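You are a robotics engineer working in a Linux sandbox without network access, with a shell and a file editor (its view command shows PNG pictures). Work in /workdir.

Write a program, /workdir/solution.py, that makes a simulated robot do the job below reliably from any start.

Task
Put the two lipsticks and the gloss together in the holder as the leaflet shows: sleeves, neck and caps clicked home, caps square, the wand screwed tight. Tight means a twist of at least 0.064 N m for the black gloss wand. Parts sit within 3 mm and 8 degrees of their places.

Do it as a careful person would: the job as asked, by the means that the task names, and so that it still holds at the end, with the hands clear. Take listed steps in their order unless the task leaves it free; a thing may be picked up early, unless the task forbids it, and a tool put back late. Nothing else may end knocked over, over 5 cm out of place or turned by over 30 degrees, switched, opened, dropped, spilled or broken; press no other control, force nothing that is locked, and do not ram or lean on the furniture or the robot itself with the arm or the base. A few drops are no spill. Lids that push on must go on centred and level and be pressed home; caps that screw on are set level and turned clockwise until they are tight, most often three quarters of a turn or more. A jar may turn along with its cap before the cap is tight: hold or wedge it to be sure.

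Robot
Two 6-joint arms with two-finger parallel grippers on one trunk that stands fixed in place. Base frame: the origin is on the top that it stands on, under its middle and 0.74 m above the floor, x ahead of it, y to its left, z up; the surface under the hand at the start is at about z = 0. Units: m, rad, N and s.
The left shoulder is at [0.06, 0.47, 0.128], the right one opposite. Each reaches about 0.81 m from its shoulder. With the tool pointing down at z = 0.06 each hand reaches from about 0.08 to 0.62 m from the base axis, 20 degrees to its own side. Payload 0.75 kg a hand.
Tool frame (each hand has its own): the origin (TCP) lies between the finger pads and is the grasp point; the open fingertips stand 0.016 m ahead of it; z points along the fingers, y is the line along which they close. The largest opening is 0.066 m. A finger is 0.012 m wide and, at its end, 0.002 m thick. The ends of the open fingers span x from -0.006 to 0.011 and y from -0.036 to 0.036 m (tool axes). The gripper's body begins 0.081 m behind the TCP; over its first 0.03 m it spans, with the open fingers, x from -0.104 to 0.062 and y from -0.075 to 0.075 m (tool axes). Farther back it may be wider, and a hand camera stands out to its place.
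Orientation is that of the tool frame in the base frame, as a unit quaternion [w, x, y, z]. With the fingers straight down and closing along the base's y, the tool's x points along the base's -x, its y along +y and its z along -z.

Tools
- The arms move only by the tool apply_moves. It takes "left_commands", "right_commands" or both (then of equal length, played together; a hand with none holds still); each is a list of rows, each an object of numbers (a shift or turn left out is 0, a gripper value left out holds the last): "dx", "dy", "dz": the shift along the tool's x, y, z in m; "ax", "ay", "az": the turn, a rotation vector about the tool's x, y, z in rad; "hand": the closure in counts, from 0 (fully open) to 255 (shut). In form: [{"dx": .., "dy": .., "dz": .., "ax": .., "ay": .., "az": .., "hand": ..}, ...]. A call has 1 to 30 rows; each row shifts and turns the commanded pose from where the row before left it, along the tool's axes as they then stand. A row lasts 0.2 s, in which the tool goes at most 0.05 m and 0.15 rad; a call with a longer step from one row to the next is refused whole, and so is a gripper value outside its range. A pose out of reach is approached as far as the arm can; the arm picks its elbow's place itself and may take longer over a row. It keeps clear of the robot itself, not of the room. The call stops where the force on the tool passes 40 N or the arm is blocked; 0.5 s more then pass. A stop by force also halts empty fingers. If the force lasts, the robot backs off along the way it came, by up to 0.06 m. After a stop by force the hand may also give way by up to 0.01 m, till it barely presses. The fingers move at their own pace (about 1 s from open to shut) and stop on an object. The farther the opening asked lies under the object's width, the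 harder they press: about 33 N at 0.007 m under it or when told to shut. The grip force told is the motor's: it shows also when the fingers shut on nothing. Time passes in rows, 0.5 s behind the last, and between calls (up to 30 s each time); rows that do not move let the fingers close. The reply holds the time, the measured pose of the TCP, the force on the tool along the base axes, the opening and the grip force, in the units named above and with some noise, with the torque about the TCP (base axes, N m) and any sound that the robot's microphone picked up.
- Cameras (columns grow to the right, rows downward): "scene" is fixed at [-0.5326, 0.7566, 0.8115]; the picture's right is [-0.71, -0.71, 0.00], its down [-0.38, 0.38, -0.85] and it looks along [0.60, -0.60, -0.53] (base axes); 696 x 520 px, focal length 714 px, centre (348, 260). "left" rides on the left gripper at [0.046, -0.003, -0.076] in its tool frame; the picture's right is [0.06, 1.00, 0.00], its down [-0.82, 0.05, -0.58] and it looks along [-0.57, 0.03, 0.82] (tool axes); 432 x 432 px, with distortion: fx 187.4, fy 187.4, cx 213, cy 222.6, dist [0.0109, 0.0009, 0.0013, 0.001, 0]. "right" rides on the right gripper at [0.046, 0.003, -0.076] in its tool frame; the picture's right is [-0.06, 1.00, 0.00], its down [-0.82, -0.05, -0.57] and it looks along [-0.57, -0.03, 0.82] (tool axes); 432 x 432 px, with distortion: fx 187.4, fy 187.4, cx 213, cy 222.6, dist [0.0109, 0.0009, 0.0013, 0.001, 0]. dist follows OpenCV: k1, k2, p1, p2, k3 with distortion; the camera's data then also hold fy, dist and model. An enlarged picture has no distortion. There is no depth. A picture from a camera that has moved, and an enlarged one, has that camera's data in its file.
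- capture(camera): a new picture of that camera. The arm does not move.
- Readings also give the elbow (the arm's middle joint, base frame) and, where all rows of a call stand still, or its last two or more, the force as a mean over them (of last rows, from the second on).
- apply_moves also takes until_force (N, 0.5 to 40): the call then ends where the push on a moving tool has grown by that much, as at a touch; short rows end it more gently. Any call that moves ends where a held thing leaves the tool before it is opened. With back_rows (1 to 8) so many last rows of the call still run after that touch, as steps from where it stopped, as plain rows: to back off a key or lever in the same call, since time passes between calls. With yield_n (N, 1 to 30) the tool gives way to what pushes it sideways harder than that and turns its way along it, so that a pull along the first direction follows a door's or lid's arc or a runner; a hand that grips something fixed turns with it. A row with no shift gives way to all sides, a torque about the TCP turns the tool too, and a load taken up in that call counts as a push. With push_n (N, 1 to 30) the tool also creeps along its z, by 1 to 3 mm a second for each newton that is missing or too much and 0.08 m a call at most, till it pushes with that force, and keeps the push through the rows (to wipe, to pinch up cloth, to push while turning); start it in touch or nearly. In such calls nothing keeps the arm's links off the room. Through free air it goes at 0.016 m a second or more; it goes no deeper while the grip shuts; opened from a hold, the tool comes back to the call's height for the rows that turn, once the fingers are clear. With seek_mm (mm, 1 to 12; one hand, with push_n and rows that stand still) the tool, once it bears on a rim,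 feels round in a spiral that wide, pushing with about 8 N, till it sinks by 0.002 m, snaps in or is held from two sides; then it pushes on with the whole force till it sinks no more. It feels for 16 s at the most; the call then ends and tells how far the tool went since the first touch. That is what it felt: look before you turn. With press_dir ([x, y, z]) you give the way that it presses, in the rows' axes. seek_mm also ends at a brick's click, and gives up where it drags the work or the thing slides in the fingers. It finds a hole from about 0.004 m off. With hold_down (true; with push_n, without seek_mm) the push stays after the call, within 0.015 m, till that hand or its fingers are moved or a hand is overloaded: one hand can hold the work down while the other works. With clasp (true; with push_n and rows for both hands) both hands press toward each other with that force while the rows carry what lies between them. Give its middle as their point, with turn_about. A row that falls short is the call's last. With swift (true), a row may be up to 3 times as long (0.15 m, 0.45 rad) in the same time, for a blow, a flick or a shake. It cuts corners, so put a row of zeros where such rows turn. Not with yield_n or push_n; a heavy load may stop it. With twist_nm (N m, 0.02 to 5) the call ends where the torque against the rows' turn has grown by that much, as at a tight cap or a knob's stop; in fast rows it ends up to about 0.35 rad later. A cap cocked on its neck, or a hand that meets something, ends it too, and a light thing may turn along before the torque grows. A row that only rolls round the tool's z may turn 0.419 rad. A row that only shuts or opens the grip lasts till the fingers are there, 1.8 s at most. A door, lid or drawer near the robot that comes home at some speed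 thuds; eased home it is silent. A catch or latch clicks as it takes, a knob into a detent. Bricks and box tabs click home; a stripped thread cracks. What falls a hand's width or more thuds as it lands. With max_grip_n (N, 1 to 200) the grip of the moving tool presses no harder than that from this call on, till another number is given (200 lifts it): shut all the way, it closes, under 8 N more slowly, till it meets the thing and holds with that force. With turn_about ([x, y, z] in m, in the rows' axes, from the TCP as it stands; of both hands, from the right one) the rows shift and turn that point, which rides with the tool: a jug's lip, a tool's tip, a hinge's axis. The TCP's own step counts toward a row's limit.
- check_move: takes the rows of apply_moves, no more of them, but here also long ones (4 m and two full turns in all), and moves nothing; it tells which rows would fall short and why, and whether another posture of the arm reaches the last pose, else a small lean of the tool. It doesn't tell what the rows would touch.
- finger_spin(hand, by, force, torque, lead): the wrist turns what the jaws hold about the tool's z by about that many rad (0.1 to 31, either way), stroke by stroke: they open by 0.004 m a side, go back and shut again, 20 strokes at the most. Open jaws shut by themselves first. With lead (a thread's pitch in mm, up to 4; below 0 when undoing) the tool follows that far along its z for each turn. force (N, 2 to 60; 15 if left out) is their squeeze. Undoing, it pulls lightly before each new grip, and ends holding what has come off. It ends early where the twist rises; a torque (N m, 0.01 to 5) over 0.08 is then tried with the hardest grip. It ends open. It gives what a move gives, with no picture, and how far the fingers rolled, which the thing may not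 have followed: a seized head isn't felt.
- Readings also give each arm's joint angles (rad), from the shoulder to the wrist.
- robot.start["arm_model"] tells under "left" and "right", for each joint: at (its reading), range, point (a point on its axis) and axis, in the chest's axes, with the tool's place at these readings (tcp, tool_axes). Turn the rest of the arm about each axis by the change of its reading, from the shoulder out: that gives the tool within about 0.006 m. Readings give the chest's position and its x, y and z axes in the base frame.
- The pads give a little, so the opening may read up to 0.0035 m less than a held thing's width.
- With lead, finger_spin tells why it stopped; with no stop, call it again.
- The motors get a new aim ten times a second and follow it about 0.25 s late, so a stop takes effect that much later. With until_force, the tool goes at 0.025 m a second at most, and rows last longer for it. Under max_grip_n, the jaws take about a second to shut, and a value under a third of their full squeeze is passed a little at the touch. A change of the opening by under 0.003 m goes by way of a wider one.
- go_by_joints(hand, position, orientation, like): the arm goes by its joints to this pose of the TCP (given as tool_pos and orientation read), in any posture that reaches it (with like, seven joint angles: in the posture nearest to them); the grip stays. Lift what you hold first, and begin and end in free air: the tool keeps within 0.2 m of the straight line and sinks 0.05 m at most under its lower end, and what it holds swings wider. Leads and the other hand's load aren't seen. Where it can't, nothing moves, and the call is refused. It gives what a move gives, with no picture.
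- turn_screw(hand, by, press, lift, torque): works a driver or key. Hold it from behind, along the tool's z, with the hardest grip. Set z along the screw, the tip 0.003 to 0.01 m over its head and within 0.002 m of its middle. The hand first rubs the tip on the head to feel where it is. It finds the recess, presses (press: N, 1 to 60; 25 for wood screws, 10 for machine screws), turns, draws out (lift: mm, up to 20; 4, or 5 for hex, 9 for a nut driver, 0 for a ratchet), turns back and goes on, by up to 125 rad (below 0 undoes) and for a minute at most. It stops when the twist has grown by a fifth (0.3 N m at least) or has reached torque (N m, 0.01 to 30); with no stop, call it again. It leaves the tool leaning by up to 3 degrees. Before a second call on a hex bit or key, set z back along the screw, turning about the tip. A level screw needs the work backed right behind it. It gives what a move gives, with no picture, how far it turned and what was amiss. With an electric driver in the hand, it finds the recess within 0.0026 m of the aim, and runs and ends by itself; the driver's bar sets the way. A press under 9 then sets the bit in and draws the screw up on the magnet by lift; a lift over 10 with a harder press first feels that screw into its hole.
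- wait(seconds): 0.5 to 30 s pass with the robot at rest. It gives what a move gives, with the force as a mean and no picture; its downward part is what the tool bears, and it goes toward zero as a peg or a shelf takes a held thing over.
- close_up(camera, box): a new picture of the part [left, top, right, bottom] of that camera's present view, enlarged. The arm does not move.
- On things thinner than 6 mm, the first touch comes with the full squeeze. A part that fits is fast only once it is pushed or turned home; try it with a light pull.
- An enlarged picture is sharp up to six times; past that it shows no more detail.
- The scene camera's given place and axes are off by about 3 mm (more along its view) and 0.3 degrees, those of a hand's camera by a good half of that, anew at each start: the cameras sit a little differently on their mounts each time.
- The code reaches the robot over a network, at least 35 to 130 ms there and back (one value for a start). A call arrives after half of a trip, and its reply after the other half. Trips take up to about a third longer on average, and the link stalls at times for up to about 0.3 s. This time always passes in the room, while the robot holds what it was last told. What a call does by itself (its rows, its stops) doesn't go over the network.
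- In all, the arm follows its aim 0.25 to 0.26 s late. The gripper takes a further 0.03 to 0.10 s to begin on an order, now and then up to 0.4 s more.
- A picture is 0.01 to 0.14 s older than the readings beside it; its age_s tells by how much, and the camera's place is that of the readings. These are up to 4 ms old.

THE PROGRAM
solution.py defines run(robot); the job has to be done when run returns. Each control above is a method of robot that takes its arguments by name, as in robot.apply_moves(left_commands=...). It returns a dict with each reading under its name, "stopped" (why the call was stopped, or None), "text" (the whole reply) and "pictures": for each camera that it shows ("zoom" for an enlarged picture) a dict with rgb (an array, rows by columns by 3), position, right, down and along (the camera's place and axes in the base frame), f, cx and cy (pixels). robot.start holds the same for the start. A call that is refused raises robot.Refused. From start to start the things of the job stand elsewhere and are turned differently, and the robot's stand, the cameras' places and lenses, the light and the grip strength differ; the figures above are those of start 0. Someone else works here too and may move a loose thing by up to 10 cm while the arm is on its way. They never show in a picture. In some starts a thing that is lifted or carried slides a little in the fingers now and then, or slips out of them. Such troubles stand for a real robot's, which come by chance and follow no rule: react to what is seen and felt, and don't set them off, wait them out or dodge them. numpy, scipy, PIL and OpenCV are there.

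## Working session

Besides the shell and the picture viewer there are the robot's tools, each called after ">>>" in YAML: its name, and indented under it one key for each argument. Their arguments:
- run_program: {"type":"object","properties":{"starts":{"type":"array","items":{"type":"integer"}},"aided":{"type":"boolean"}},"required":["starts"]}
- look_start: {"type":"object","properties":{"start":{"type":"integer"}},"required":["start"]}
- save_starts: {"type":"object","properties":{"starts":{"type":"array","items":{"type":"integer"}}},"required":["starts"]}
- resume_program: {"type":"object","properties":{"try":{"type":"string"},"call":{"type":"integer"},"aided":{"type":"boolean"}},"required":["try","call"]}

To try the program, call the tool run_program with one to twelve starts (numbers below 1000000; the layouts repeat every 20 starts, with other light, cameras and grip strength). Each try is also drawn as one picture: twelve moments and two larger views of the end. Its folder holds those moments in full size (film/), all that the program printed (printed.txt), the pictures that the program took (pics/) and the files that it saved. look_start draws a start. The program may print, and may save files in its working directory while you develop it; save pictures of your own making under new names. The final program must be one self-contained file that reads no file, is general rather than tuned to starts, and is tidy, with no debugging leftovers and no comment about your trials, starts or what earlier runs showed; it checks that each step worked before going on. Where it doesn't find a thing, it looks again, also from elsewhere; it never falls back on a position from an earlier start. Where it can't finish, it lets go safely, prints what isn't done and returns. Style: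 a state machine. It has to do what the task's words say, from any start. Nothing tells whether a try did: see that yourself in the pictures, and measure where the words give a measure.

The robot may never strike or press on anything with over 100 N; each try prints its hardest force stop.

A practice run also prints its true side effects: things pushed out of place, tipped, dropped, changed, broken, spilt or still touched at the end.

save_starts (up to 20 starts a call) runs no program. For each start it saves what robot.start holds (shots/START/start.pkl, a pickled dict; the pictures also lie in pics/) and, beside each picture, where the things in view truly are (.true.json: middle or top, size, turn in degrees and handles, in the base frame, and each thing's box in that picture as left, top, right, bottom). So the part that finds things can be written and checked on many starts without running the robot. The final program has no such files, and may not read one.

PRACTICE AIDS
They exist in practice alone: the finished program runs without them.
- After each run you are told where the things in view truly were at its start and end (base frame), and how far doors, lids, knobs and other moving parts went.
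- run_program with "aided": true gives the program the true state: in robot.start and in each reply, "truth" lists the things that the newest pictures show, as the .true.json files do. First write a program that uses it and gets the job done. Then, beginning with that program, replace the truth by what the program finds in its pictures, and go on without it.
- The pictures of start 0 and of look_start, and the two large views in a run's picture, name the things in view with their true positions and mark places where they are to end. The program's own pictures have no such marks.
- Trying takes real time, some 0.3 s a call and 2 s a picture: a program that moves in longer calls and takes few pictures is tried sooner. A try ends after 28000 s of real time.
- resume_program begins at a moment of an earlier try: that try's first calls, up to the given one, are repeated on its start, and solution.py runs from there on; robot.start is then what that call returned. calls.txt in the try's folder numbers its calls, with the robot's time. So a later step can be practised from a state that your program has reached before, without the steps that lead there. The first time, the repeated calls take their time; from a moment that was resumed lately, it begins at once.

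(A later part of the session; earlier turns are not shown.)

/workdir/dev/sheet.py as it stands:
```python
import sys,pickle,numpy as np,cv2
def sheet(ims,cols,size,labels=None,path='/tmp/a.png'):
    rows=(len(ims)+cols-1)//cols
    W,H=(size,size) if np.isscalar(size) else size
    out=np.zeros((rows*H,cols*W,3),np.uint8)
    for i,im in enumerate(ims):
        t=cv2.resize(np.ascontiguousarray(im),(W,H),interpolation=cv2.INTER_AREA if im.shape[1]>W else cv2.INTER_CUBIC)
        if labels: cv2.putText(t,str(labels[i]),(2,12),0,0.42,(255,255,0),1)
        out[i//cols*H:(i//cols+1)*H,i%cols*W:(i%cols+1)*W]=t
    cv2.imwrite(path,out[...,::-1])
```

View /tmp/a.png

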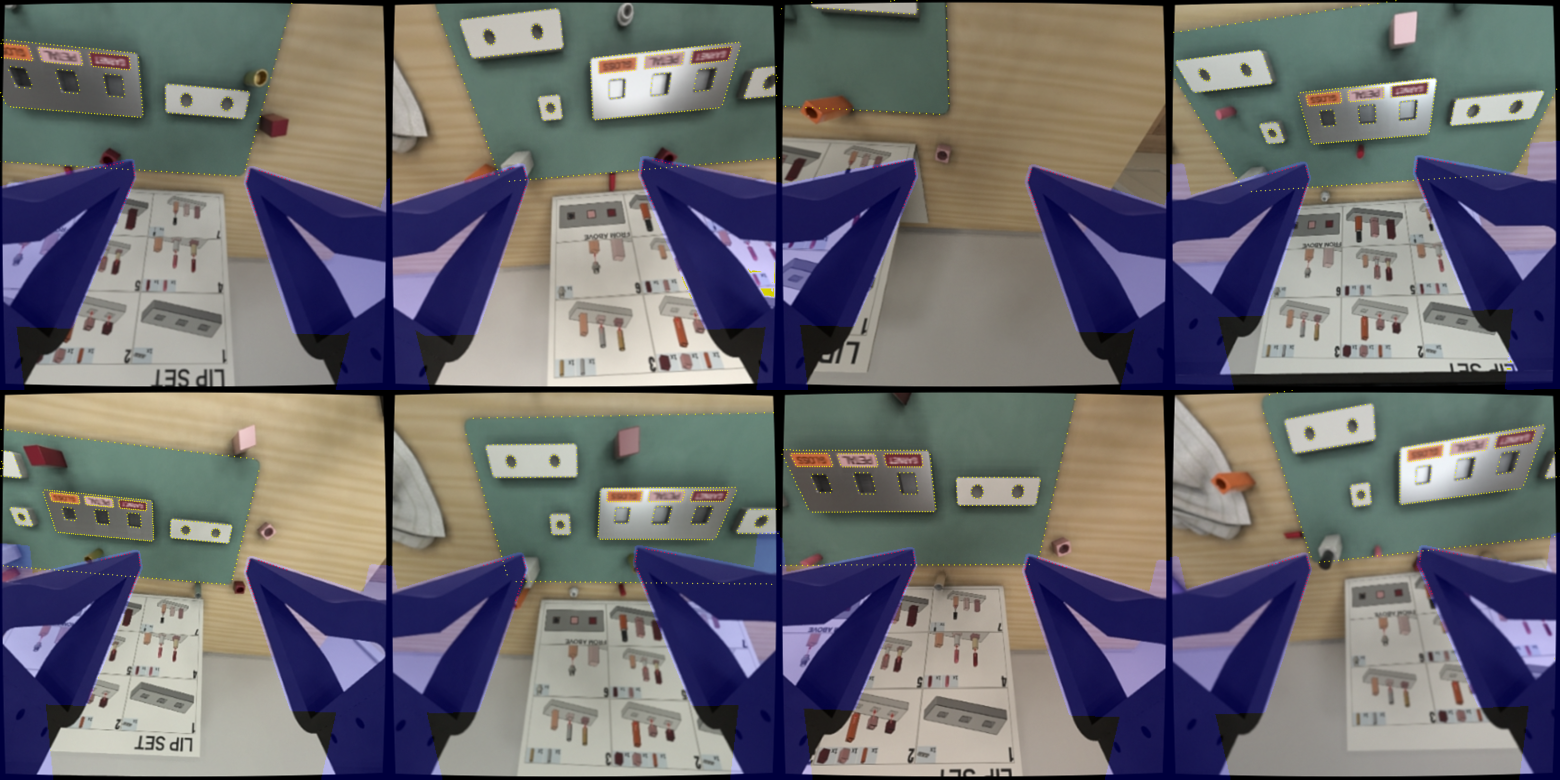

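```bash
cd /workdir; ls; ls src dev runs; wc -l src/*; cat src/a_geometry.py src/b_shapes.py
```

```text
dev
pics
runs
shots
solution.py
src
start0
truth_all.txt
dev:
an1.py
an2.py
an3.py
an4.py
an5.py
base0.py
ex1.py
ex2.py
ex3.py
ex4.py
lib.py
rect.py
sheet.py
t1.py
vis0.py

runs:
002_start0
003_start0
003_start15
004_start1
004_start6
005_start2
005_start28
005_start9
006_start9

src:
a_geometry.py
b_shapes.py
c_vision.py
d_calibration.py
e_arm.py
  152 src/a_geometry.py
   84 src/b_shapes.py
  150 src/c_vision.py
   86 src/d_calibration.py
  125 src/e_arm.py
  597 total
"""Puts the two lipsticks and the gloss together in their holder.

The hands' cameras calibrate both arms against the work board and find the parts by fitting
models of them to edges and colours. A state machine then takes the parts in the leaflet's order:
it looks, plans a grasp, picks, stands a part up or passes it on where needed, inserts it and
checks the result.
"""
import itertools
from dataclasses import dataclass, field

import cv2
import numpy as np
from scipy.spatial.transform import Rotation

MM = 1e-3
DEG = np.pi / 180
UP = np.array([0.0, 0.0, 1.0])


# ---------------------------------------------------------------------------- poses

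def unit(v):
    return v / np.maximum(np.linalg.norm(v, axis=-1, keepdims=True), 1e-12)


def turn(vector):
    """The rotation matrix of a rotation vector."""
    return cv2.Rodrigues(np.asarray(vector, float))[0]


def turn_vector(R):
    return Rotation.from_matrix(R).as_rotvec()


def about_z(angle):
    c, s = np.cos(angle), np.sin(angle)
    return np.array([[c, -s, 0], [s, c, 0], [0, 0, 1.0]])


def about_y(angle):
    c, s = np.cos(angle), np.sin(angle)
    return np.array([[c, 0, s], [0, 1.0, 0], [-s, 0, c]])


def pose(position=(0, 0, 0), R=None):
    T = np.eye(4)
    T[:3, 3] = position
    if R is not None:
        T[:3, :3] = R
    return T


def inverse(T):
    return pose(-T[:3, :3].T @ T[:3, 3], T[:3, :3].T)


def carry(T, points):
    return np.asarray(points) @ T[:3, :3].T + T[:3, 3]


def nudged(T, step):
    """The pose shifted and turned along its own axes by six numbers."""
    return T @ pose(step[:3], turn(step[3:6]))


def shifted(T, shift):
    return pose(T[:3, 3] + shift, T[:3, :3])


def between(A, B, share):
    swing = turn_vector(A[:3, :3].T @ B[:3, :3])
    return pose(A[:3, 3] + share * (B[:3, 3] - A[:3, 3]), A[:3, :3] @ turn(share * swing))


def flat_pose(x, y, yaw):
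    return pose((x, y, 0), about_z(yaw))


def distance(A, B):
    return np.linalg.norm(A[:3, 3] - B[:3, 3])


def angle_between(a, b):
    return np.arccos(np.clip(a @ b, -1, 1))


def wrapped(angle, period=2 * np.pi):
    return (angle + period / 2) % period - period / 2


def tool_axes(heading, tilt=0.0):
    """Fingers down, the camera looking along the heading; a tilt swings the fingers that way."""
    return about_z(heading) @ about_y(np.pi - tilt)


# ---------------------------------------------------------------------------- arm geometry

UPPER_ARM, FOREARM, HAND_LENGTH, ELBOW_CRANK = 0.3059, 0.3, 0.1998, 0.196
JOINT_LOW = np.array([-2.0, -1.6, 0.5, -2.4, 0.3, -2.9])
JOINT_HIGH = np.array([2.6, 1.15, 2.9, 2.4, 2.12, 2.9])


class Linkage:
    """Waist, shoulder, elbow, forearm roll, wrist pitch and wrist roll of one arm."""

    def __init__(self, shoulder):
        self.shoulder = np.asarray(shoulder)
        self.sense = -np.sign(shoulder[1])

    def links(self, q):
        """The elbow, the wrist, the forearm's axes and the tool's axes."""
        waist = about_z(self.sense * q[0])
        forearm = waist @ about_y(q[1] + q[2])
        elbow = self.shoulder + UPPER_ARM * (waist @ about_y(q[1] + ELBOW_CRANK))[:, 2]
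        tool = forearm @ about_z(self.sense * q[3]) @ about_y(q[4]) @ about_z(self.sense * q[5])
        return elbow, elbow + FOREARM * forearm[:, 2], forearm, tool

    def tool(self, q):
        _, wrist, _, axes = self.links(q)
        return pose(wrist + HAND_LENGTH * axes[:, 2], axes)

    def joints(self, T):
        """The joint angles for a tool pose; out of reach, those of the stretched arm."""
        wrist = T[:3, 3] - HAND_LENGTH * T[:3, 2] - self.shoulder
        span = np.linalg.norm(wrist)
        azimuth = np.arctan2(wrist[1], wrist[0])
        lean = np.arctan2(np.hypot(wrist[0], wrist[1]), wrist[2])
        excess = UPPER_ARM ** 2 - FOREARM ** 2
        upper = lean - np.arccos(min(1, (span ** 2 + excess) / (2 * UPPER_ARM * span))) - ELBOW_CRANK
        fore = lean + np.arccos(min(1, (span ** 2 - excess) / (2 * FOREARM * span)))
        M = (about_z(azimuth) @ about_y(fore)).T @ T[:3, :3]
        return np.array([self.sense * azimuth, upper, fore - upper,
                         self.sense * np.arctan2(M[1, 2], M[0, 2]), np.arccos(np.clip(M[2, 2], -1, 1)),
                         self.sense * np.arctan2(M[2, 1], -M[2, 0])])

    def torques(self, q, point, force):
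        """The joint torques that a force at a point of the hand makes."""
        elbow, wrist, forearm, tool = self.links(q)
        pitch_axis = (forearm @ about_z(self.sense * q[3]))[:, 1]
        axes = np.array([self.sense * UP, forearm[:, 1], forearm[:, 1],
                         self.sense * forearm[:, 2], pitch_axis, self.sense * tool[:, 2]])
        origins = np.array([self.shoulder, self.shoulder, elbow, wrist, wrist, wrist])
        return (np.cross(point - origins, force) * axes).sum(1)

    def weight(self, q):
        """The joint torques of the arm's own weight."""
        elbow, wrist, forearm, tool = self.links(q)
        outward = np.cross(forearm[:, 1], UP)
        load = self.torques(q, wrist + tool @ (-0.01, 0, 0.075), -8.8 * UP)
        load[1:3] += 1.0 * forearm[:, 2] @ outward
        load[1] += 11.6 * (elbow - self.shoulder) @ outward
        return load


# ---------------------------------------------------------------------------- shapes

GREEN_INSIDE, GREEN_OUTSIDE = (-1, 1, 0), (1, -1, 0)
BRIGHT_INSIDE, DARK_INSIDE, RED_INSIDE = (0.3, 0.1, 0.2), (-0.2, -0.2, -0.2), (1, -0.5, -0.5)


def rectangle_edges(x, y, z, size_x, size_y, step, corner, contrast):
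    """Rows of point, tangent and contrast round a level rectangle; lengths in mm."""
    rows = []
    for nx, ny in ((1, 0), (0, 1), (-1, 0), (0, -1)):
        half = (size_y if nx else size_x) / 2 - corner
        for s in np.linspace(-half, half, max(2, int(2 * half / step) + 1)):
            point = (x + nx * size_x / 2 - ny * s, y + ny * size_y / 2 + nx * s, z)
            rows.append([*np.multiply(point, MM), -ny, nx, 0, *contrast])
    return rows


def circle_edges(x, y, z, radius, contrast):
    return [[(x + radius * np.cos(a)) * MM, (y + radius * np.sin(a)) * MM, z * MM,
             -np.sin(a), np.cos(a), 0, *contrast] for a in np.arange(12) * np.pi / 6]


class Drawing:
    """Fixed edges with a known change of colour across them; the first rows are the bold ones."""

    def __init__(self, bold, fine=()):
        self.rows = np.array([*bold, *fine], float)
        self.bold = len(bold)

    def edges(self, eye, coarse):
        rows = self.rows[:self.bold] if coarse else self.rows
        return rows[:, :3], rows[:, 3:6], rows[:, 6:]


def block(x, y, top, size_x, size_y):
    """A box that stands on the table, as its pose and half sizes; lengths in mm."""
    return pose(np.array([x, y, top / 2]) * MM), np.array([size_x, size_y, top]) * MM / 2


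BOARD_TOP, HOLDER_TOP = 8 * MM, 30 * MM
BOARD_SLAB = block(0, 0, 8, 240, 540)
BOARD_BLOCKS = [block(0, 182, 24, 34, 116), block(-75, -182, 24, 34, 116), block(5, -152, 24, 30, 30),
                block(80, -215, 70, 28, 28)]
BOARD = Drawing(
    rectangle_edges(0, 0, 7.2, 240, 539.8, 10, 15, GREEN_INSIDE)
    + rectangle_edges(0, 182, 24, 34.1, 116, 6, 4, BRIGHT_INSIDE)
    + rectangle_edges(-75, -182, 24, 34.1, 116, 6, 4, BRIGHT_INSIDE)
    + rectangle_edges(5, -152, 24, 30.1, 30.1, 6, 4, BRIGHT_INSIDE),
    [row for x, y, radius in ((0, 153, 8.45), (0, 211, 8.45), (-75, -153, 6.6), (-75, -211, 6.6), (5, -152, 6.6))
     for row in circle_edges(x, y, 24, radius, DARK_INSIDE)])

HOLDER_ON_BOARD = np.array([-10 * MM, 0, 0])
HOLDER_BLOCK = block(0, 0, 30, 70, 184)
POCKET_PITCH = 58
HOLDER = Drawing(
    rectangle_edges(0, 0, 30, 70, 184.2, 4, 4, GREEN_OUTSIDE),
    [row for k, mouth in ((1, 24.1), (0, 24.1), (-1, 21.3))
     for row in rectangle_edges(0, k * POCKET_PITCH, 30, mouth, mouth, 5, 4, DARK_INSIDE)
     + rectangle_edges(-25, k * POCKET_PITCH, 30, 13.2, 47.4, 3, 2, RED_INSIDE)])

FINGER_TIP = np.array([3.6, 0, 16]) * MM
FULL_OPENING = 66 * MM


def finger_section(back, opening):
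    """The corners of the +y finger's section, that many mm behind its tip: outer, then inner."""
    near, far = 8.5 + 0.2 * back, -1.3 - 0.36 * back
    inner, outer = 0.1 * back, min(2.25 + 0.44 * back, 25)
    corners = np.array([[near, outer], [far, outer], [far, inner], [near, inner]])
    return np.c_[corners, np.full(4, 16 - back)] * MM + (0, opening / 2, 0)


def finger_drawing(opening):
    """The fingertips' outline as the hand's own camera sees it."""
    tip, root = finger_section(0, opening), finger_section(24, opening)
    rows = []
    for start, end, count in ((root[0], tip[0], 10), (tip[3], tip[2], 5), (tip[2], root[2], 10)):
        for share in np.linspace(0.15, 0.85, count):
            point, tangent = start + share * (end - start), unit(end - start)
            rows.append([*point, *tangent, *DARK_INSIDE])
            rows.append([*point * (1, -1, 1), *tangent * (-1, 1, -1), *DARK_INSIDE])
    return Drawing(rows)
```

```bash
cd /workdir; cat src/c_vision.py src/d_calibration.py
```

```text
# ---------------------------------------------------------------------------- pictures

class View:
    """A picture without distortion, with the pose of its camera."""

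    def __init__(self, picture):
        self.focal = picture["f"]
        self.centre = np.array([picture["cx"], picture["cy"]]) - 0.5
        self.rgb = picture["rgb"]
        if picture.get("dist") is not None:
            lens = np.array([[self.focal, 0, self.centre[0]], [0, picture["fy"], self.centre[1]], [0, 0, 1]])
            ideal = np.diag([self.focal, self.focal, 1.0])
            ideal[:2, 2] = self.centre
            self.rgb = cv2.undistort(self.rgb, lens, np.asarray(picture["dist"]), None, ideal)
        u, _, vt = np.linalg.svd(np.stack([picture["right"], picture["down"], picture["along"]], 1))
        self.pose = pose(picture["position"], u @ vt)
        self.size = np.array(self.rgb.shape[1::-1])
        self.image = cv2.GaussianBlur(self.rgb.astype(np.float32) / 128, (0, 0), 0.6)
        self.hidden = np.zeros(self.rgb.shape[:2], np.uint8)

    def pixels(self, points):
        """Where points in the camera's frame show."""
        return self.centre + self.focal * points[..., :2] / np.maximum(points[..., 2:], 1e-3)

    def project(self, points):
        return self.pixels(carry(inverse(self.pose), points))

    def ray(self, pixel):
        return self.pose[:3, :3] @ np.append((pixel - self.centre) / self.focal, 1)

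    def on_level(self, pixel, height):
        ray = self.ray(pixel)
        return self.pose[:3, 3] + ray * (height - self.pose[2, 3]) / min(ray[2], -1e-3)

    def shows(self, pixels, border=2):
        inside = ((pixels >= border) & (pixels < self.size - 1 - border)).all(-1)
        return inside & (sample(self.hidden, pixels, cv2.INTER_NEAREST) == 0)

    def hide_fingers(self, camera_in_tool, opening, margin):
        self.hidden[:] = 0
        to_camera = inverse(camera_in_tool)
        finger = np.vstack([finger_section(back, opening) for back in (0, 30, 52, 66)])
        root = np.array([[x, opening / 2 / MM + y, z] for x, z in ((33, -42), (33, -60), (-25, -70))
                         for y in (6, 60)]) * MM
        for points, mirror in itertools.product((finger, root), (1, -1)):
            seen = carry(to_camera, points * (1, mirror, 1))
            corners = np.clip(self.pixels(seen), -8000, 8000).astype(np.int32)
            cv2.fillConvexPoly(self.hidden, cv2.convexHull(corners), 1)
        width = 2 * int(margin * self.focal / 0.1 + 1.5) + 1
        self.hidden = cv2.dilate(self.hidden, cv2.getStructuringElement(cv2.MORPH_ELLIPSE, (width, width)))


def sample(image, pixels, method=cv2.INTER_LINEAR):
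    """The image's values at an array of pixels."""
    flat = np.asarray(pixels, np.float32).reshape(-1, 2)
    grid = np.resize(flat, (len(flat) // 1024 + 1, 1024, 2)) if len(flat) else np.zeros((1, 1, 2), np.float32)
    values = cv2.remap(image, grid, None, method, borderMode=cv2.BORDER_REPLICATE)
    return values.reshape(-1, *image.shape[2:])[:len(flat)].reshape(np.shape(pixels)[:-1] + image.shape[2:])


class Match:
    """The edges of a shape, each tied to the best edge in the picture within reach pixels."""

    def __init__(self, view, shape, T, reach, masked=True):
        self.view = view
        points, tangents, contrast = shape.edges(inverse(T)[:3, 3], reach > 8)
        seen = carry(T, points)
        pixels = view.pixels(seen)
        inside = (seen[:, 2] > 0.03) & ((pixels > 3) & (pixels < view.size - 4)).all(1)
        if masked:
            inside &= view.shows(pixels)
        points, tangents, contrast, pixels = points[inside], tangents[inside], contrast[inside], pixels[inside]
        along = unit(view.pixels(carry(T, points + MM * tangents)) - pixels)
        normals = np.stack([-along[:, 1], along[:, 0]], 1)
        steps = np.arange(-reach - 1, reach + 1.1, 0.5)
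        line = pixels[:, None] + steps[:, None] * normals[:, None]
        profile = sum(sample(view.image, line + k * along[:, None], cv2.INTER_CUBIC) for k in (-1, 0, 1)) / 3
        strength = ((profile[:, :-4] - profile[:, 4:]) * contrast[:, None]).sum(2)
        peaks = (strength[:, 1:-1] >= strength[:, :-2]) & (strength[:, 1:-1] > strength[:, 2:])
        if masked:
            peaks &= view.shows(line[:, 3:-3])
        merit = peaks * strength[:, 1:-1] * np.exp(-0.5 * (steps[3:-3] / (0.8 * reach)) ** 2)
        best = merit.argmax(1) + 1
        before, peak, after = (strength[np.arange(len(best)), best + k] for k in (-1, 0, 1))
        offset = steps[best + 2] + 0.25 * (before - after) / np.minimum(before - 2 * peak + after, -1e-6)
        found = (merit.max(1) > 0.02) & (peak > 0.04)
        self.expected = len(points)
        self.points, self.normals = points[found], normals[found]
        self.targets = (pixels + offset[:, None] * normals)[found]

    def misses(self, T):
        return ((self.targets - self.view.pixels(carry(T, self.points))) * self.normals).sum(1)

    def agreement(self, T):
        """The share of the expected edges that lie where the pose puts them."""
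        return (np.abs(self.misses(T)) < 1.2).sum() / max(self.expected, 20)


def adjust(match, place, x, prior, reaches, noise=1.0):
    """Fits the numbers x so that the poses place(x) put the matched edges where they show.

    match(poses, reach) ties the edges to the picture; prior is the mean and information of x.
    Returns x, its information and each match's agreement.
    """
    mean, known = prior
    for reach in reaches:
        matches = match(place(x), reach)

        def misses(y):
            return np.concatenate([m.misses(T) for m, T in zip(matches, place(y))])

        miss = misses(x)
        slopes = np.stack([miss - misses(x + 1e-5 * e) for e in np.eye(len(x))], 1) / 1e-5
        step = np.zeros(len(x))
        for scale in (0.6, 0.35, 0.25, 0.25):
            weights = (1 + ((miss - slopes @ step) / (scale * reach)) ** 2) ** -2 / (noise * reach / 3) ** 2
            information = known + slopes.T @ (slopes * weights[:, None])
            step = np.linalg.solve(information, slopes.T @ (weights * miss) + known @ (mean - x))
        x = x + step
    return x, information, [m.agreement(T) for m, T in zip(matches, place(x))]


def greenness(view):
    """1 on the board's green, -1 on other colours and 0 where it is too dark or hidden to tell."""
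    red, green, blue = np.moveaxis(np.log(view.image + 0.05), 2, 0)
    lit = (view.image.max(2) > 0.42) & (view.hidden == 0)
    return (np.clip((green - red - 0.07) / 0.04, -1, 1) * lit).astype(np.float32)


def find_board(views):
    """The x, y and yaw at which the board best covers the green in the views."""
    cell = 4 * MM
    grid = np.stack(np.meshgrid(np.arange(-0.1, 0.75, cell), np.arange(-0.6, 0.6, cell), [BOARD_TOP],
                                indexing="ij"), -1)[:, :, 0]
    evidence = np.zeros(grid.shape[:2], np.float32)
    for view in views:
        pixels = view.project(grid)
        evidence += sample(greenness(view), pixels) * view.shows(pixels)
    span = np.arange(-75, 76) * cell
    local = np.stack(np.meshgrid(span[30:-30], span, [0], indexing="ij"), -1)[:, :, 0]
    best = (-np.inf,)
    for yaw in np.arange(-20, 21, 2) * DEG:
        turned = np.abs(local @ about_z(yaw))[..., :2]
        on_board = (turned < BOARD_SLAB[1][:2]).all(-1) & (turned > HOLDER_BLOCK[1][:2]).any(-1)
        scores = cv2.matchTemplate(evidence, on_board.astype(np.float32), cv2.TM_CCORR)
        _, score, _, (column, row) = cv2.minMaxLoc(scores)
        best = max(best, (score, *grid[row + 45, column + 75, :2], yaw))
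    return np.array(best[1:])


# ---------------------------------------------------------------------------- calibration

ARM_DOUBT = np.r_[np.array([1.2, 0.6, 0.8, 2.2, 1.5, 2.2]) * DEG,  # joint offsets
                  np.array([0.08, 0.3, 0.8, 0.8]) * DEG,  # bending per N m, shoulder to wrist
                  [1.6 * MM] * 3, [0.2 * DEG] * 3]  # the camera's seat
VIEW_DOUBT = np.r_[[0.35 * MM] * 3, [0.07 * DEG] * 3]
USUAL_LOAD = np.array([6.0, 3.6, 0, 0])


class Calibration:
    """A running estimate of the board's and the holder's places and of both arms' errors."""

    BOARD, HOLDER = np.arange(3), np.arange(3, 6)
    ARMS = {"left": np.arange(6, 22), "right": np.arange(22, 38)}

    def __init__(self):
        self.x = np.zeros(38)
        self.covariance = np.diag(np.r_[np.ones(6), ARM_DOUBT, ARM_DOUBT] ** 2)

    @property
    def board(self):
        return flat_pose(*self.x[self.BOARD])

    @property
    def holder(self):
        return flat_pose(*self.x[self.HOLDER])

    def errors(self, arm):
        return self.x[self.ARMS[arm.name]]

    def place_board(self, place):
        """Starts anew from a rough place of the board, with the holder on it."""
        self.x[self.BOARD] = place
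        self.x[self.HOLDER] = *carry(self.board, HOLDER_ON_BOARD)[:2], place[2]
        self.covariance[:6] = self.covariance[:, :6] = 0
        self.loosen(10 * MM)

    def loosen(self, shift):
        """Allows for a move of the board by about that much."""
        doubt = np.diag([shift, shift, shift / 0.25]) ** 2
        self.covariance[:6, :6] += np.kron([[1, 1], [1, 1.001]], doubt)

    @staticmethod
    def true_tool(arm, q, errors):
        bending = np.r_[0, errors[6:10] * (arm.linkage.weight(q)[1:5] - USUAL_LOAD), 0]
        return arm.linkage.tool(q + errors[:6] + bending)

    def update(self, arm, view, q):
        """Learns from a picture taken at the joint readings q and sets the view's pose.

        Returns how well the board's and the holder's edges agree with the picture.
        """
        used = np.r_[self.BOARD, self.HOLDER, self.ARMS[arm.name]]
        mean = np.r_[self.x[used], np.zeros(6)]
        doubt = self.covariance[np.ix_(used, used)]
        known = np.diag(np.r_[np.zeros(len(used)), VIEW_DOUBT ** -2])
        known[:-6, :-6] = np.linalg.inv(doubt)
        shapes = (BOARD, HOLDER, finger_drawing(arm.opening))

        def camera(x):
            return nudged(self.true_tool(arm, q, x[6:22]) @ nudged(arm.mount, x[16:22]), x[22:])

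        def place(x):
            seen = inverse(camera(x))
            return seen @ flat_pose(*x[:3]), seen @ flat_pose(*x[3:6]), inverse(nudged(arm.mount, x[16:22]))

        def match(poses, reach):
            return [Match(view, BOARD, poses[0], reach), Match(view, HOLDER, poses[1], reach),
                    Match(view, shapes[2], poses[2], min(reach, 8), masked=False)]

        def middle(x):
            return view.pixels(carry(place(x)[1], HOLDER_TOP * UP))

        slopes = np.stack([middle(mean + 1e-5 * e) - middle(mean) for e in np.eye(len(mean))], 1) / 1e-5
        spread = np.sqrt(np.trace(slopes @ np.linalg.solve(known, slopes.T)))
        reaches = [r for r in (30, 24, 18, 14, 10) if r < 3 * spread] + [7, 5, 4, 3, 3]
        view.hide_fingers(nudged(arm.mount, mean[16:22]), arm.opening, 2.5 * MM)
        x, information, agreement = adjust(match, place, mean, (mean, known), reaches)
        view.pose = camera(x)
        gain = self.covariance[:, used] @ known[:-6, :-6]
        self.x = self.x + gain @ (x - mean)[:-6]
        self.covariance -= gain @ (doubt - np.linalg.inv(information)[:-6, :-6]) @ gain.T
        view.hide_fingers(nudged(arm.mount, x[16:22]), arm.opening, 0.5 * MM)
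        return agreement
```

```bash
cd /workdir; cat src/e_arm.py dev/lib.py dev/t1.py
```

```text
# ---------------------------------------------------------------------------- arms

SAG = np.array([0, 0.19, 0.12, 0.4, 0, 0]) * DEG  # per N m of the arm's weight
FRICTION = np.array([0.2, 0.45, 0.35, 0.14, 0.22, 0.2]) * DEG
LOAD_FRICTION = np.array([0, 0.07, 0, 0, 0, 0]) * DEG  # per N m
FINE = np.array([0.05, 0.06, 0.06, 0.15, 0.15, 0.25]) * DEG
STILL = {"dx": 0.0}


class Arm:
    """One arm, steered in true poses, with its joints' sag and friction allowed for."""

    def __init__(self, robot, name, calibration):
        self.robot, self.name, self.calibration = robot, name, calibration
        model = robot.start["arm_model"][name]
        chest = np.array(robot.start["chest position"])
        self.linkage = Linkage(np.round(chest, 3) + model["point"][1])
        u, _, vt = np.linalg.svd(np.array(model["tool_axes"]).T)
        tool = pose(chest + model["tcp"], u @ vt)
        self.mount = inverse(tool) @ View(robot.start["pictures"][name]).pose
        self.read(robot.start)
        self.aim = self.q.copy()

    def read(self, reply):
        w, *xyz = reply[f"{self.name}_orientation"]
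        self.q = self.linkage.joints(pose(reply[f"{self.name}_tool_pos"], Rotation.from_quat([*xyz, w]).as_matrix()))
        self.opening = reply[f"{self.name}_width"]
        self.reply = reply

    def tool_at(self, q):
        return self.calibration.true_tool(self, q, self.calibration.errors(self))

    @property
    def tool(self):
        return self.tool_at(self.q)

    @property
    def camera_in_tool(self):
        return nudged(self.mount, self.calibration.errors(self)[10:])

    def joints(self, T):
        """The readings at which the tool truly has that pose."""
        errors = self.calibration.errors(self)
        q = self.linkage.joints(T) - errors[:6]
        q[1:5] -= errors[6:10] * (self.linkage.weight(q)[1:5] - USUAL_LOAD)
        return q

    def rest_band(self, q):
        """The middle and half width of the range, off their aim, in which the joints come to rest."""
        load = self.linkage.weight(q)
        return SAG * load, FRICTION + LOAD_FRICTION * np.abs(load)

    def rows_to(self, aim):
        """The rows that take the commanded pose to that of these joint angles."""
        start, end = self.linkage.tool(self.aim), self.linkage.tool(aim)
        swing = np.linalg.norm(turn_vector(start[:3, :3].T @ end[:3, :3]))
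        count = int(max(distance(start, end) / 0.048, swing / 0.145)) + 1
        rows = []
        for k in range(count):
            step = inverse(between(start, end, k / count)) @ between(start, end, (k + 1) / count)
            rows.append(dict(zip(("dx", "dy", "dz", "ax", "ay", "az"),
                                 map(float, (*step[:3, 3], *turn_vector(step[:3, :3]))))))
        self.aim = aim
        return rows

    def send(self, rows, **options):
        for k in range(0, len(rows), 30):
            self.read(self.robot.apply_moves(**{f"{self.name}_commands": rows[k:k + 30]}, **options))
            if self.reply["stopped"]:
                return False
        return True

    def follow(self, path, free=True, **options):
        """Runs through a list of joint readings; in free air it learns from where it ends."""
        rows, last, expected = [], self.q, self.q
        for q in path:
            sag, friction = self.rest_band(q)
            aim = q - sag + friction * np.clip((q - last) / (2 * FINE), -1, 1)
            expected = np.clip(expected, aim + sag - friction, aim + sag + friction)
            rows += self.rows_to(aim)
            last = q
        finished = self.send(rows, **options)
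        if free and finished:
            self.aim = self.aim + 0.7 * (self.q - expected)
        return finished

    def line(self, goal, step=0.025):
        """The joint readings along a straight line to a pose, easing in and out."""
        start = self.tool
        swing = np.linalg.norm(turn_vector(start[:3, :3].T @ goal[:3, :3]))
        count = int(1.5 * max(distance(start, goal) / step, swing / 0.12)) + 1
        shares = (1 - np.cos(np.linspace(0, np.pi, count + 1)[1:])) / 2
        return [self.joints(between(start, goal, share)) for share in shares]

    def settle(self, goal, tolerance, tries=8):
        """Corrects the pose in free air till the fingertips are that near to the goal."""
        q = self.joints(goal)
        for _ in range(tries):
            miss = inverse(goal) @ self.tool
            if (np.linalg.norm(carry(miss, FINGER_TIP) - FINGER_TIP) < tolerance
                    and np.linalg.norm(turn_vector(miss[:3, :3])) < tolerance / 0.06):
                return True
            self.follow([q])
        return False

    def rest(self):
        """Takes the drive off the joints, so that they do not creep on."""
        self.follow([self.q], free=False)

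    def set_opening(self, opening, **options):
        closure = int(round(255 * np.clip(1 - opening / FULL_OPENING, 0, 1)))
        self.send([{"hand": closure}], **options)

    def photograph(self, box=(0, 0, 432, 432)):
        """A view from the hand's camera, placed by the board where that shows."""
        view = View(self.robot.close_up(camera=self.name, box=[int(b) for b in box])["pictures"]["zoom"])
        return self.place_view(view)

    def place_view(self, view):
        q = self.linkage.joints(view.pose @ inverse(self.mount))
        view.agreement = self.calibration.update(self, view, q)
        view.tool = view.pose @ inverse(self.camera_in_tool)
        return view
import glob,pickle,sys,time
for f in sorted(glob.glob('/workdir/src/[a-y]_*.py')): exec(compile(open(f).read(),f,'exec'))
from sheet import sheet
np.set_printoptions(precision=3,suppress=True,linewidth=200)
class FakeRobot:
    def __init__(s,start): s.start=start
def dots(view,shape,T,im=None,col=(255,255,0),scale=2):
    if im is None: im=cv2.resize(view.rgb,None,fx=scale,fy=scale,interpolation=cv2.INTER_CUBIC)
    P=shape.edges(inverse(T)[:3,3],False)[0]; Q=carry(T,P)
    for u in view.pixels(Q[Q[:,2]>0.02]):
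        if abs(u).max()<2000: cv2.circle(im,tuple(((u+.5)*scale-.5).round().astype(int)),1,col,-1)
    return im
from lib import *
ims=[]
for s in range(20):
    st=pickle.load(open(f'../shots/{s}/start.pkl','rb')); cal=Calibration(); arms=[Arm(FakeRobot(st),h,cal) for h in('left','right')]
    import json; B=[t for t in json.load(open(f'../shots/{s}/pics/000_scene.true.json'))['things'] if 'board' in t['name']][0]['centre']
    views=[View(st['pictures'][c]) for c in('left','right','scene')]
    for a,v in zip(arms,views): v.hide_fingers(a.mount,a.opening,3*MM)
    t=time.time(); b=find_board(views); cal.place_board(b)
    for a,v in zip(arms,views):
        a.place_view(v)
        if s%5==0:
            im=dots(v,BOARD,inverse(v.pose)@cal.board); dots(v,HOLDER,inverse(v.pose)@cal.holder,im); dots(v,finger_drawing(a.opening),inverse(a.camera_in_tool),im,(255,0,0))
            im[cv2.resize(v.hidden,None,fx=2,fy=2)>0,2]+=60; ims.append(im)
    print(s,(b-[B[0],B[1],0])*1000,(cal.x[:3]-[B[0],B[1],0])*1000,np.array(views[0].agreement),np.array(views[1].agreement),'%.1f'%(time.time()-t))
sheet(ims,4,390)
```

```bash
cd /workdir; python3 -c "
import json
for s in (9,2):
    d=json.load(open(f'shots/{s}/pics/000_scene.true.json'))
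    print(d.keys())
    for t in d['things']: print({k:v for k,v in t.items() if k!='box'})
"; cat dev/ex4.py; cat dev/sheet.py; ls runs/006_start9 runs/006_start9/*/ | head -40
```

```text
dict_keys(['time_s', 'things'])
{'name': 'garnet lipstick case', 'centre': [0.188, 0.07, 0.02], 'size': [0.022, 0.022, 0.024], 'yaw': -36.0, 'tilt': 0, 'foot_top_z': [0.008, 0.032]}
{'name': 'garnet lipstick bullet', 'centre': [0.444, 0.023, 0.018], 'size': [0.012, 0.012, 0.036], 'yaw': 106.0, 'tilt': 0, 'foot_top_z': [0.0, 0.036]}
{'name': 'petal lipstick case', 'centre': [0.383, -0.012, 0.02], 'size': [0.022, 0.022, 0.024], 'yaw': -32.0, 'tilt': 0, 'foot_top_z': [0.008, 0.032]}
{'name': 'petal lipstick bullet', 'centre': [0.381, -0.084, 0.026], 'size': [0.012, 0.012, 0.036], 'yaw': 132.0, 'tilt': 0, 'foot_top_z': [0.008, 0.044]}
{'name': 'coral gloss tube', 'centre': [0.365, -0.273, 0.041], 'size': [0.019, 0.019, 0.066], 'yaw': 158.0, 'tilt': 0, 'foot_top_z': [0.008, 0.074]}
{'name': 'gold twist sleeve', 'centre': [0.416, 0.268, 0.024], 'size': [0.016, 0.016, 0.048], 'yaw': 42.0, 'tilt': 0, 'foot_top_z': [0.0, 0.048]}
{'name': 'garnet lipstick cap', 'centre': [0.396, 0.107, 0.034], 'size': [0.022, 0.022, 0.051], 'yaw': -46.0, 'tilt': 0, 'foot_top_z': [0.008, 0.059]}
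{'name': 'silver twist sleeve', 'centre': [0.407, 0.048, 0.032], 'size': [0.016, 0.016, 0.048], 'yaw': -87.0, 'tilt': 0, 'foot_top_z': [0.008, 0.056]}
{'name': 'petal lipstick cap', 'centre': [0.191, 0.121, 0.034], 'size': [0.022, 0.022, 0.051], 'yaw': 122.0, 'tilt': 0, 'foot_top_z': [0.008, 0.059]}
{'name': 'white wiper neck', 'centre': [0.436, -0.017, 0.011], 'size': [0.018, 0.018, 0.022], 'yaw': -164.0, 'tilt': 0, 'foot_top_z': [0.0, 0.022]}
{'name': 'black gloss wand', 'centre': [0.38, -0.225, 0.06], 'size': [0.019, 0.019, 0.088], 'yaw': 90.0, 'tilt': 0, 'foot_top_z': [0.016, 0.104]}
{'name': 'steel lipstick holder', 'centre': [0.29, -0.01, 0.019], 'size': [0.184, 0.07, 0.022], 'yaw': -90.0, 'tilt': 0, 'foot_top_z': [0.008, 0.03]}
{'name': 'green work board', 'centre': [0.3, -0.01, 0.035], 'size': [0.54, 0.24, 0.07], 'yaw': -90.0, 'tilt': 0, 'foot_top_z': [0.0, 0.07]}
{'name': 'lip set leaflet', 'centre': [0.565, -0.01, 0.133], 'size': [0.42, 0.193, 0.265], 'yaw': -90.0, 'tilt': 0, 'foot_top_z': [0.0, 0.265]}
{'name': 'white wash cloth', 'centre': [0.255, -0.442, 0.019], 'corners': [[0.156, -0.466, 0.021], [0.32, -0.505, 0.003], [0.328, -0.367, 0.013], [0.144, -0.398, 0.016]], 'top_z': 0.082}
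dict_keys(['time_s', 'things'])
{'name': 'garnet lipstick case', 'centre': [0.372, 0.2, 0.02], 'size': [0.022, 0.022, 0.024], 'yaw': 31.0, 'tilt': 0, 'foot_top_z': [0.008, 0.032]}
{'name': 'garnet lipstick bullet', 'centre': [0.37, -0.122, 0.026], 'size': [0.012, 0.012, 0.036], 'yaw': 139.0, 'tilt': 0, 'foot_top_z': [0.008, 0.044]}
{'name': 'petal lipstick case', 'centre': [0.127, -0.021, 0.012], 'size': [0.022, 0.022, 0.024], 'yaw': -28.0, 'tilt': 0, 'foot_top_z': [0.0, 0.024]}
{'name': 'petal lipstick bullet', 'centre': [0.153, 0.103, 0.018], 'size': [0.012, 0.012, 0.036], 'yaw': -139.0, 'tilt': 0, 'foot_top_z': [0.0, 0.036]}
{'name': 'coral gloss tube', 'centre': [0.438, -0.183, 0.033], 'size': [0.019, 0.019, 0.066], 'yaw': -152.0, 'tilt': 0, 'foot_top_z': [0.0, 0.066]}
{'name': 'gold twist sleeve', 'centre': [0.386, 0.028, 0.032], 'size': [0.016, 0.016, 0.048], 'yaw': 132.0, 'tilt': 0, 'foot_top_z': [0.008, 0.056]}
{'name': 'garnet lipstick cap', 'centre': [0.353, 0.107, 0.034], 'size': [0.022, 0.022, 0.051], 'yaw': 89.0, 'tilt': 0, 'foot_top_z': [0.008, 0.059]}
{'name': 'silver twist sleeve', 'centre': [0.161, 0.231, 0.024], 'size': [0.016, 0.016, 0.048], 'yaw': -112.0, 'tilt': 0, 'foot_top_z': [0.0, 0.048]}
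{'name': 'petal lipstick cap', 'centre': [0.32, 0.252, 0.034], 'size': [0.022, 0.022, 0.051], 'yaw': 81.0, 'tilt': 0, 'foot_top_z': [0.008, 0.059]}
{'name': 'white wiper neck', 'centre': [0.173, -0.062, 0.011], 'size': [0.018, 0.018, 0.022], 'yaw': -179.0, 'tilt': 0, 'foot_top_z': [0.0, 0.022]}
{'name': 'black gloss wand', 'centre': [0.38, -0.225, 0.06], 'size': [0.019, 0.019, 0.088], 'yaw': 90.0, 'tilt': 0, 'foot_top_z': [0.016, 0.104]}
{'name': 'steel lipstick holder', 'centre': [0.29, -0.01, 0.019], 'size': [0.184, 0.07, 0.022], 'yaw': -90.0, 'tilt': 0, 'foot_top_z': [0.008, 0.03]}
{'name': 'green work board', 'centre': [0.3, -0.01, 0.035], 'size': [0.54, 0.24, 0.07], 'yaw': -90.0, 'tilt': 0, 'foot_top_z': [0.0, 0.07]}
{'name': 'lip set leaflet', 'centre': [0.565, -0.01, 0.133], 'size': [0.42, 0.193, 0.265], 'yaw': -90.0, 'tilt': 0, 'foot_top_z': [0.0, 0.265]}
{'name': 'white wash cloth', 'centre': [0.255, -0.442, 0.019], 'corners': [[0.156, -0.466, 0.021], [0.321, -0.505, 0.003], [0.328, -0.367, 0.013], [0.144, -0.398, 0.016]], 'top_z': 0.082}
def run(robot):
    b=Bot(robot); out=[]
    h='right'
    b.move('left',[0.3,0.3,0.22],tool())
    for p in ([0.28,-0.05,0.14],[0.2,-0.25,0.14]):
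        b.move(h,p,tool(40),still=3)
        q0=ik(h,*b.cmd[h]); amp=np.radians([1.2,3.6,2.6,1.4,1.4,1.4])
        for t in list(np.linspace(0,-1,6))+list(np.linspace(-1,0.3,27))+list(np.linspace(0.3,-1,27)):
            b.move(h,*fk(h,q0+t*amp),still=0)
            r=b.last; out.append((t,q0+t*amp,ik(h,*b.pose(h),0),six(r,h),r[h+'_ft_force'],r[h+'_ft_torque'],r['time_s']))
        for k in range(4):
            r=b.last=robot.wait(seconds=2); out.append((t,q0+t*amp,ik(h,*b.pose(h),0),six(r,h),r[h+'_ft_force'],r[h+'_ft_torque'],r['time_s']))
    pickle.dump(out,open('steps.pkl','wb'))
    b.move(h,[0.2,-0.2,0.14],tool(0,20),still=3)
    for g in (0,64,128,160,192,224,255):
        b.send(h,[{'hand':g}]); print(g,b.last[h+'_width'],b.last[h+'_grip_force'])
        b.shot(h,[0,0,432,432],'fing'); b.shot(h,[113,150,313,350],'fingz')
    b.send(h,[{'hand':100}])
    b.move(h,[0.25,-0.08,0.16],tool(0),still=3)
    for yaw in (0,45,90):
        b.move(h,[0.25,-0.08,0.16],tool(yaw),still=3)
        if yaw==0:
            R=rot([0,0,-np.pi/2])@tool(0,-55); b.move('left',[0.25,0.1,0.20],R,still=3)
        b.shot('left',[100,100,330,330],'side'); b.shot('left',[0,0,432,432],'side')
    b.save()
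import sys,pickle,numpy as np,cv2
def sheet(ims,cols,size,labels=None,path='/tmp/a.png'):
    rows=(len(ims)+cols-1)//cols
    W,H=(size,size) if np.isscalar(size) else size
    out=np.zeros((rows*H,cols*W,3),np.uint8)
    for i,im in enumerate(ims):
        t=cv2.resize(np.ascontiguousarray(im),(W,H),interpolation=cv2.INTER_AREA if im.shape[1]>W else cv2.INTER_CUBIC)
        if labels: cv2.putText(t,str(labels[i]),(2,12),0,0.42,(255,255,0),1)
        out[i//cols*H:(i//cols+1)*H,i%cols*W:(i%cols+1)*W]=t
    cv2.imwrite(path,out[...,::-1])
runs/006_start9:
calls.txt
film
film.png
log.pkl
pics
printed.txt
solution.py
steps.pkl

runs/006_start9/film/:
00_0s.png
01_11s.png
02_29s.png
03_40s.png
04_50s.png
05_63s.png
06_80s.png
07_92s.png
08_104s.png
09_116s.png
10_138s.png
11_155s.png

runs/006_start9/pics/:
000_left.json
000_left.png
000_right.json
000_right.png
000_scene.json
000_scene.png
156_zoom.json
156_zoom.png
157_zoom.json
157_zoom.png
159_zoom.json
159_zoom.png
160_zoom.json
160_zoom.png
162_zoom.json
```

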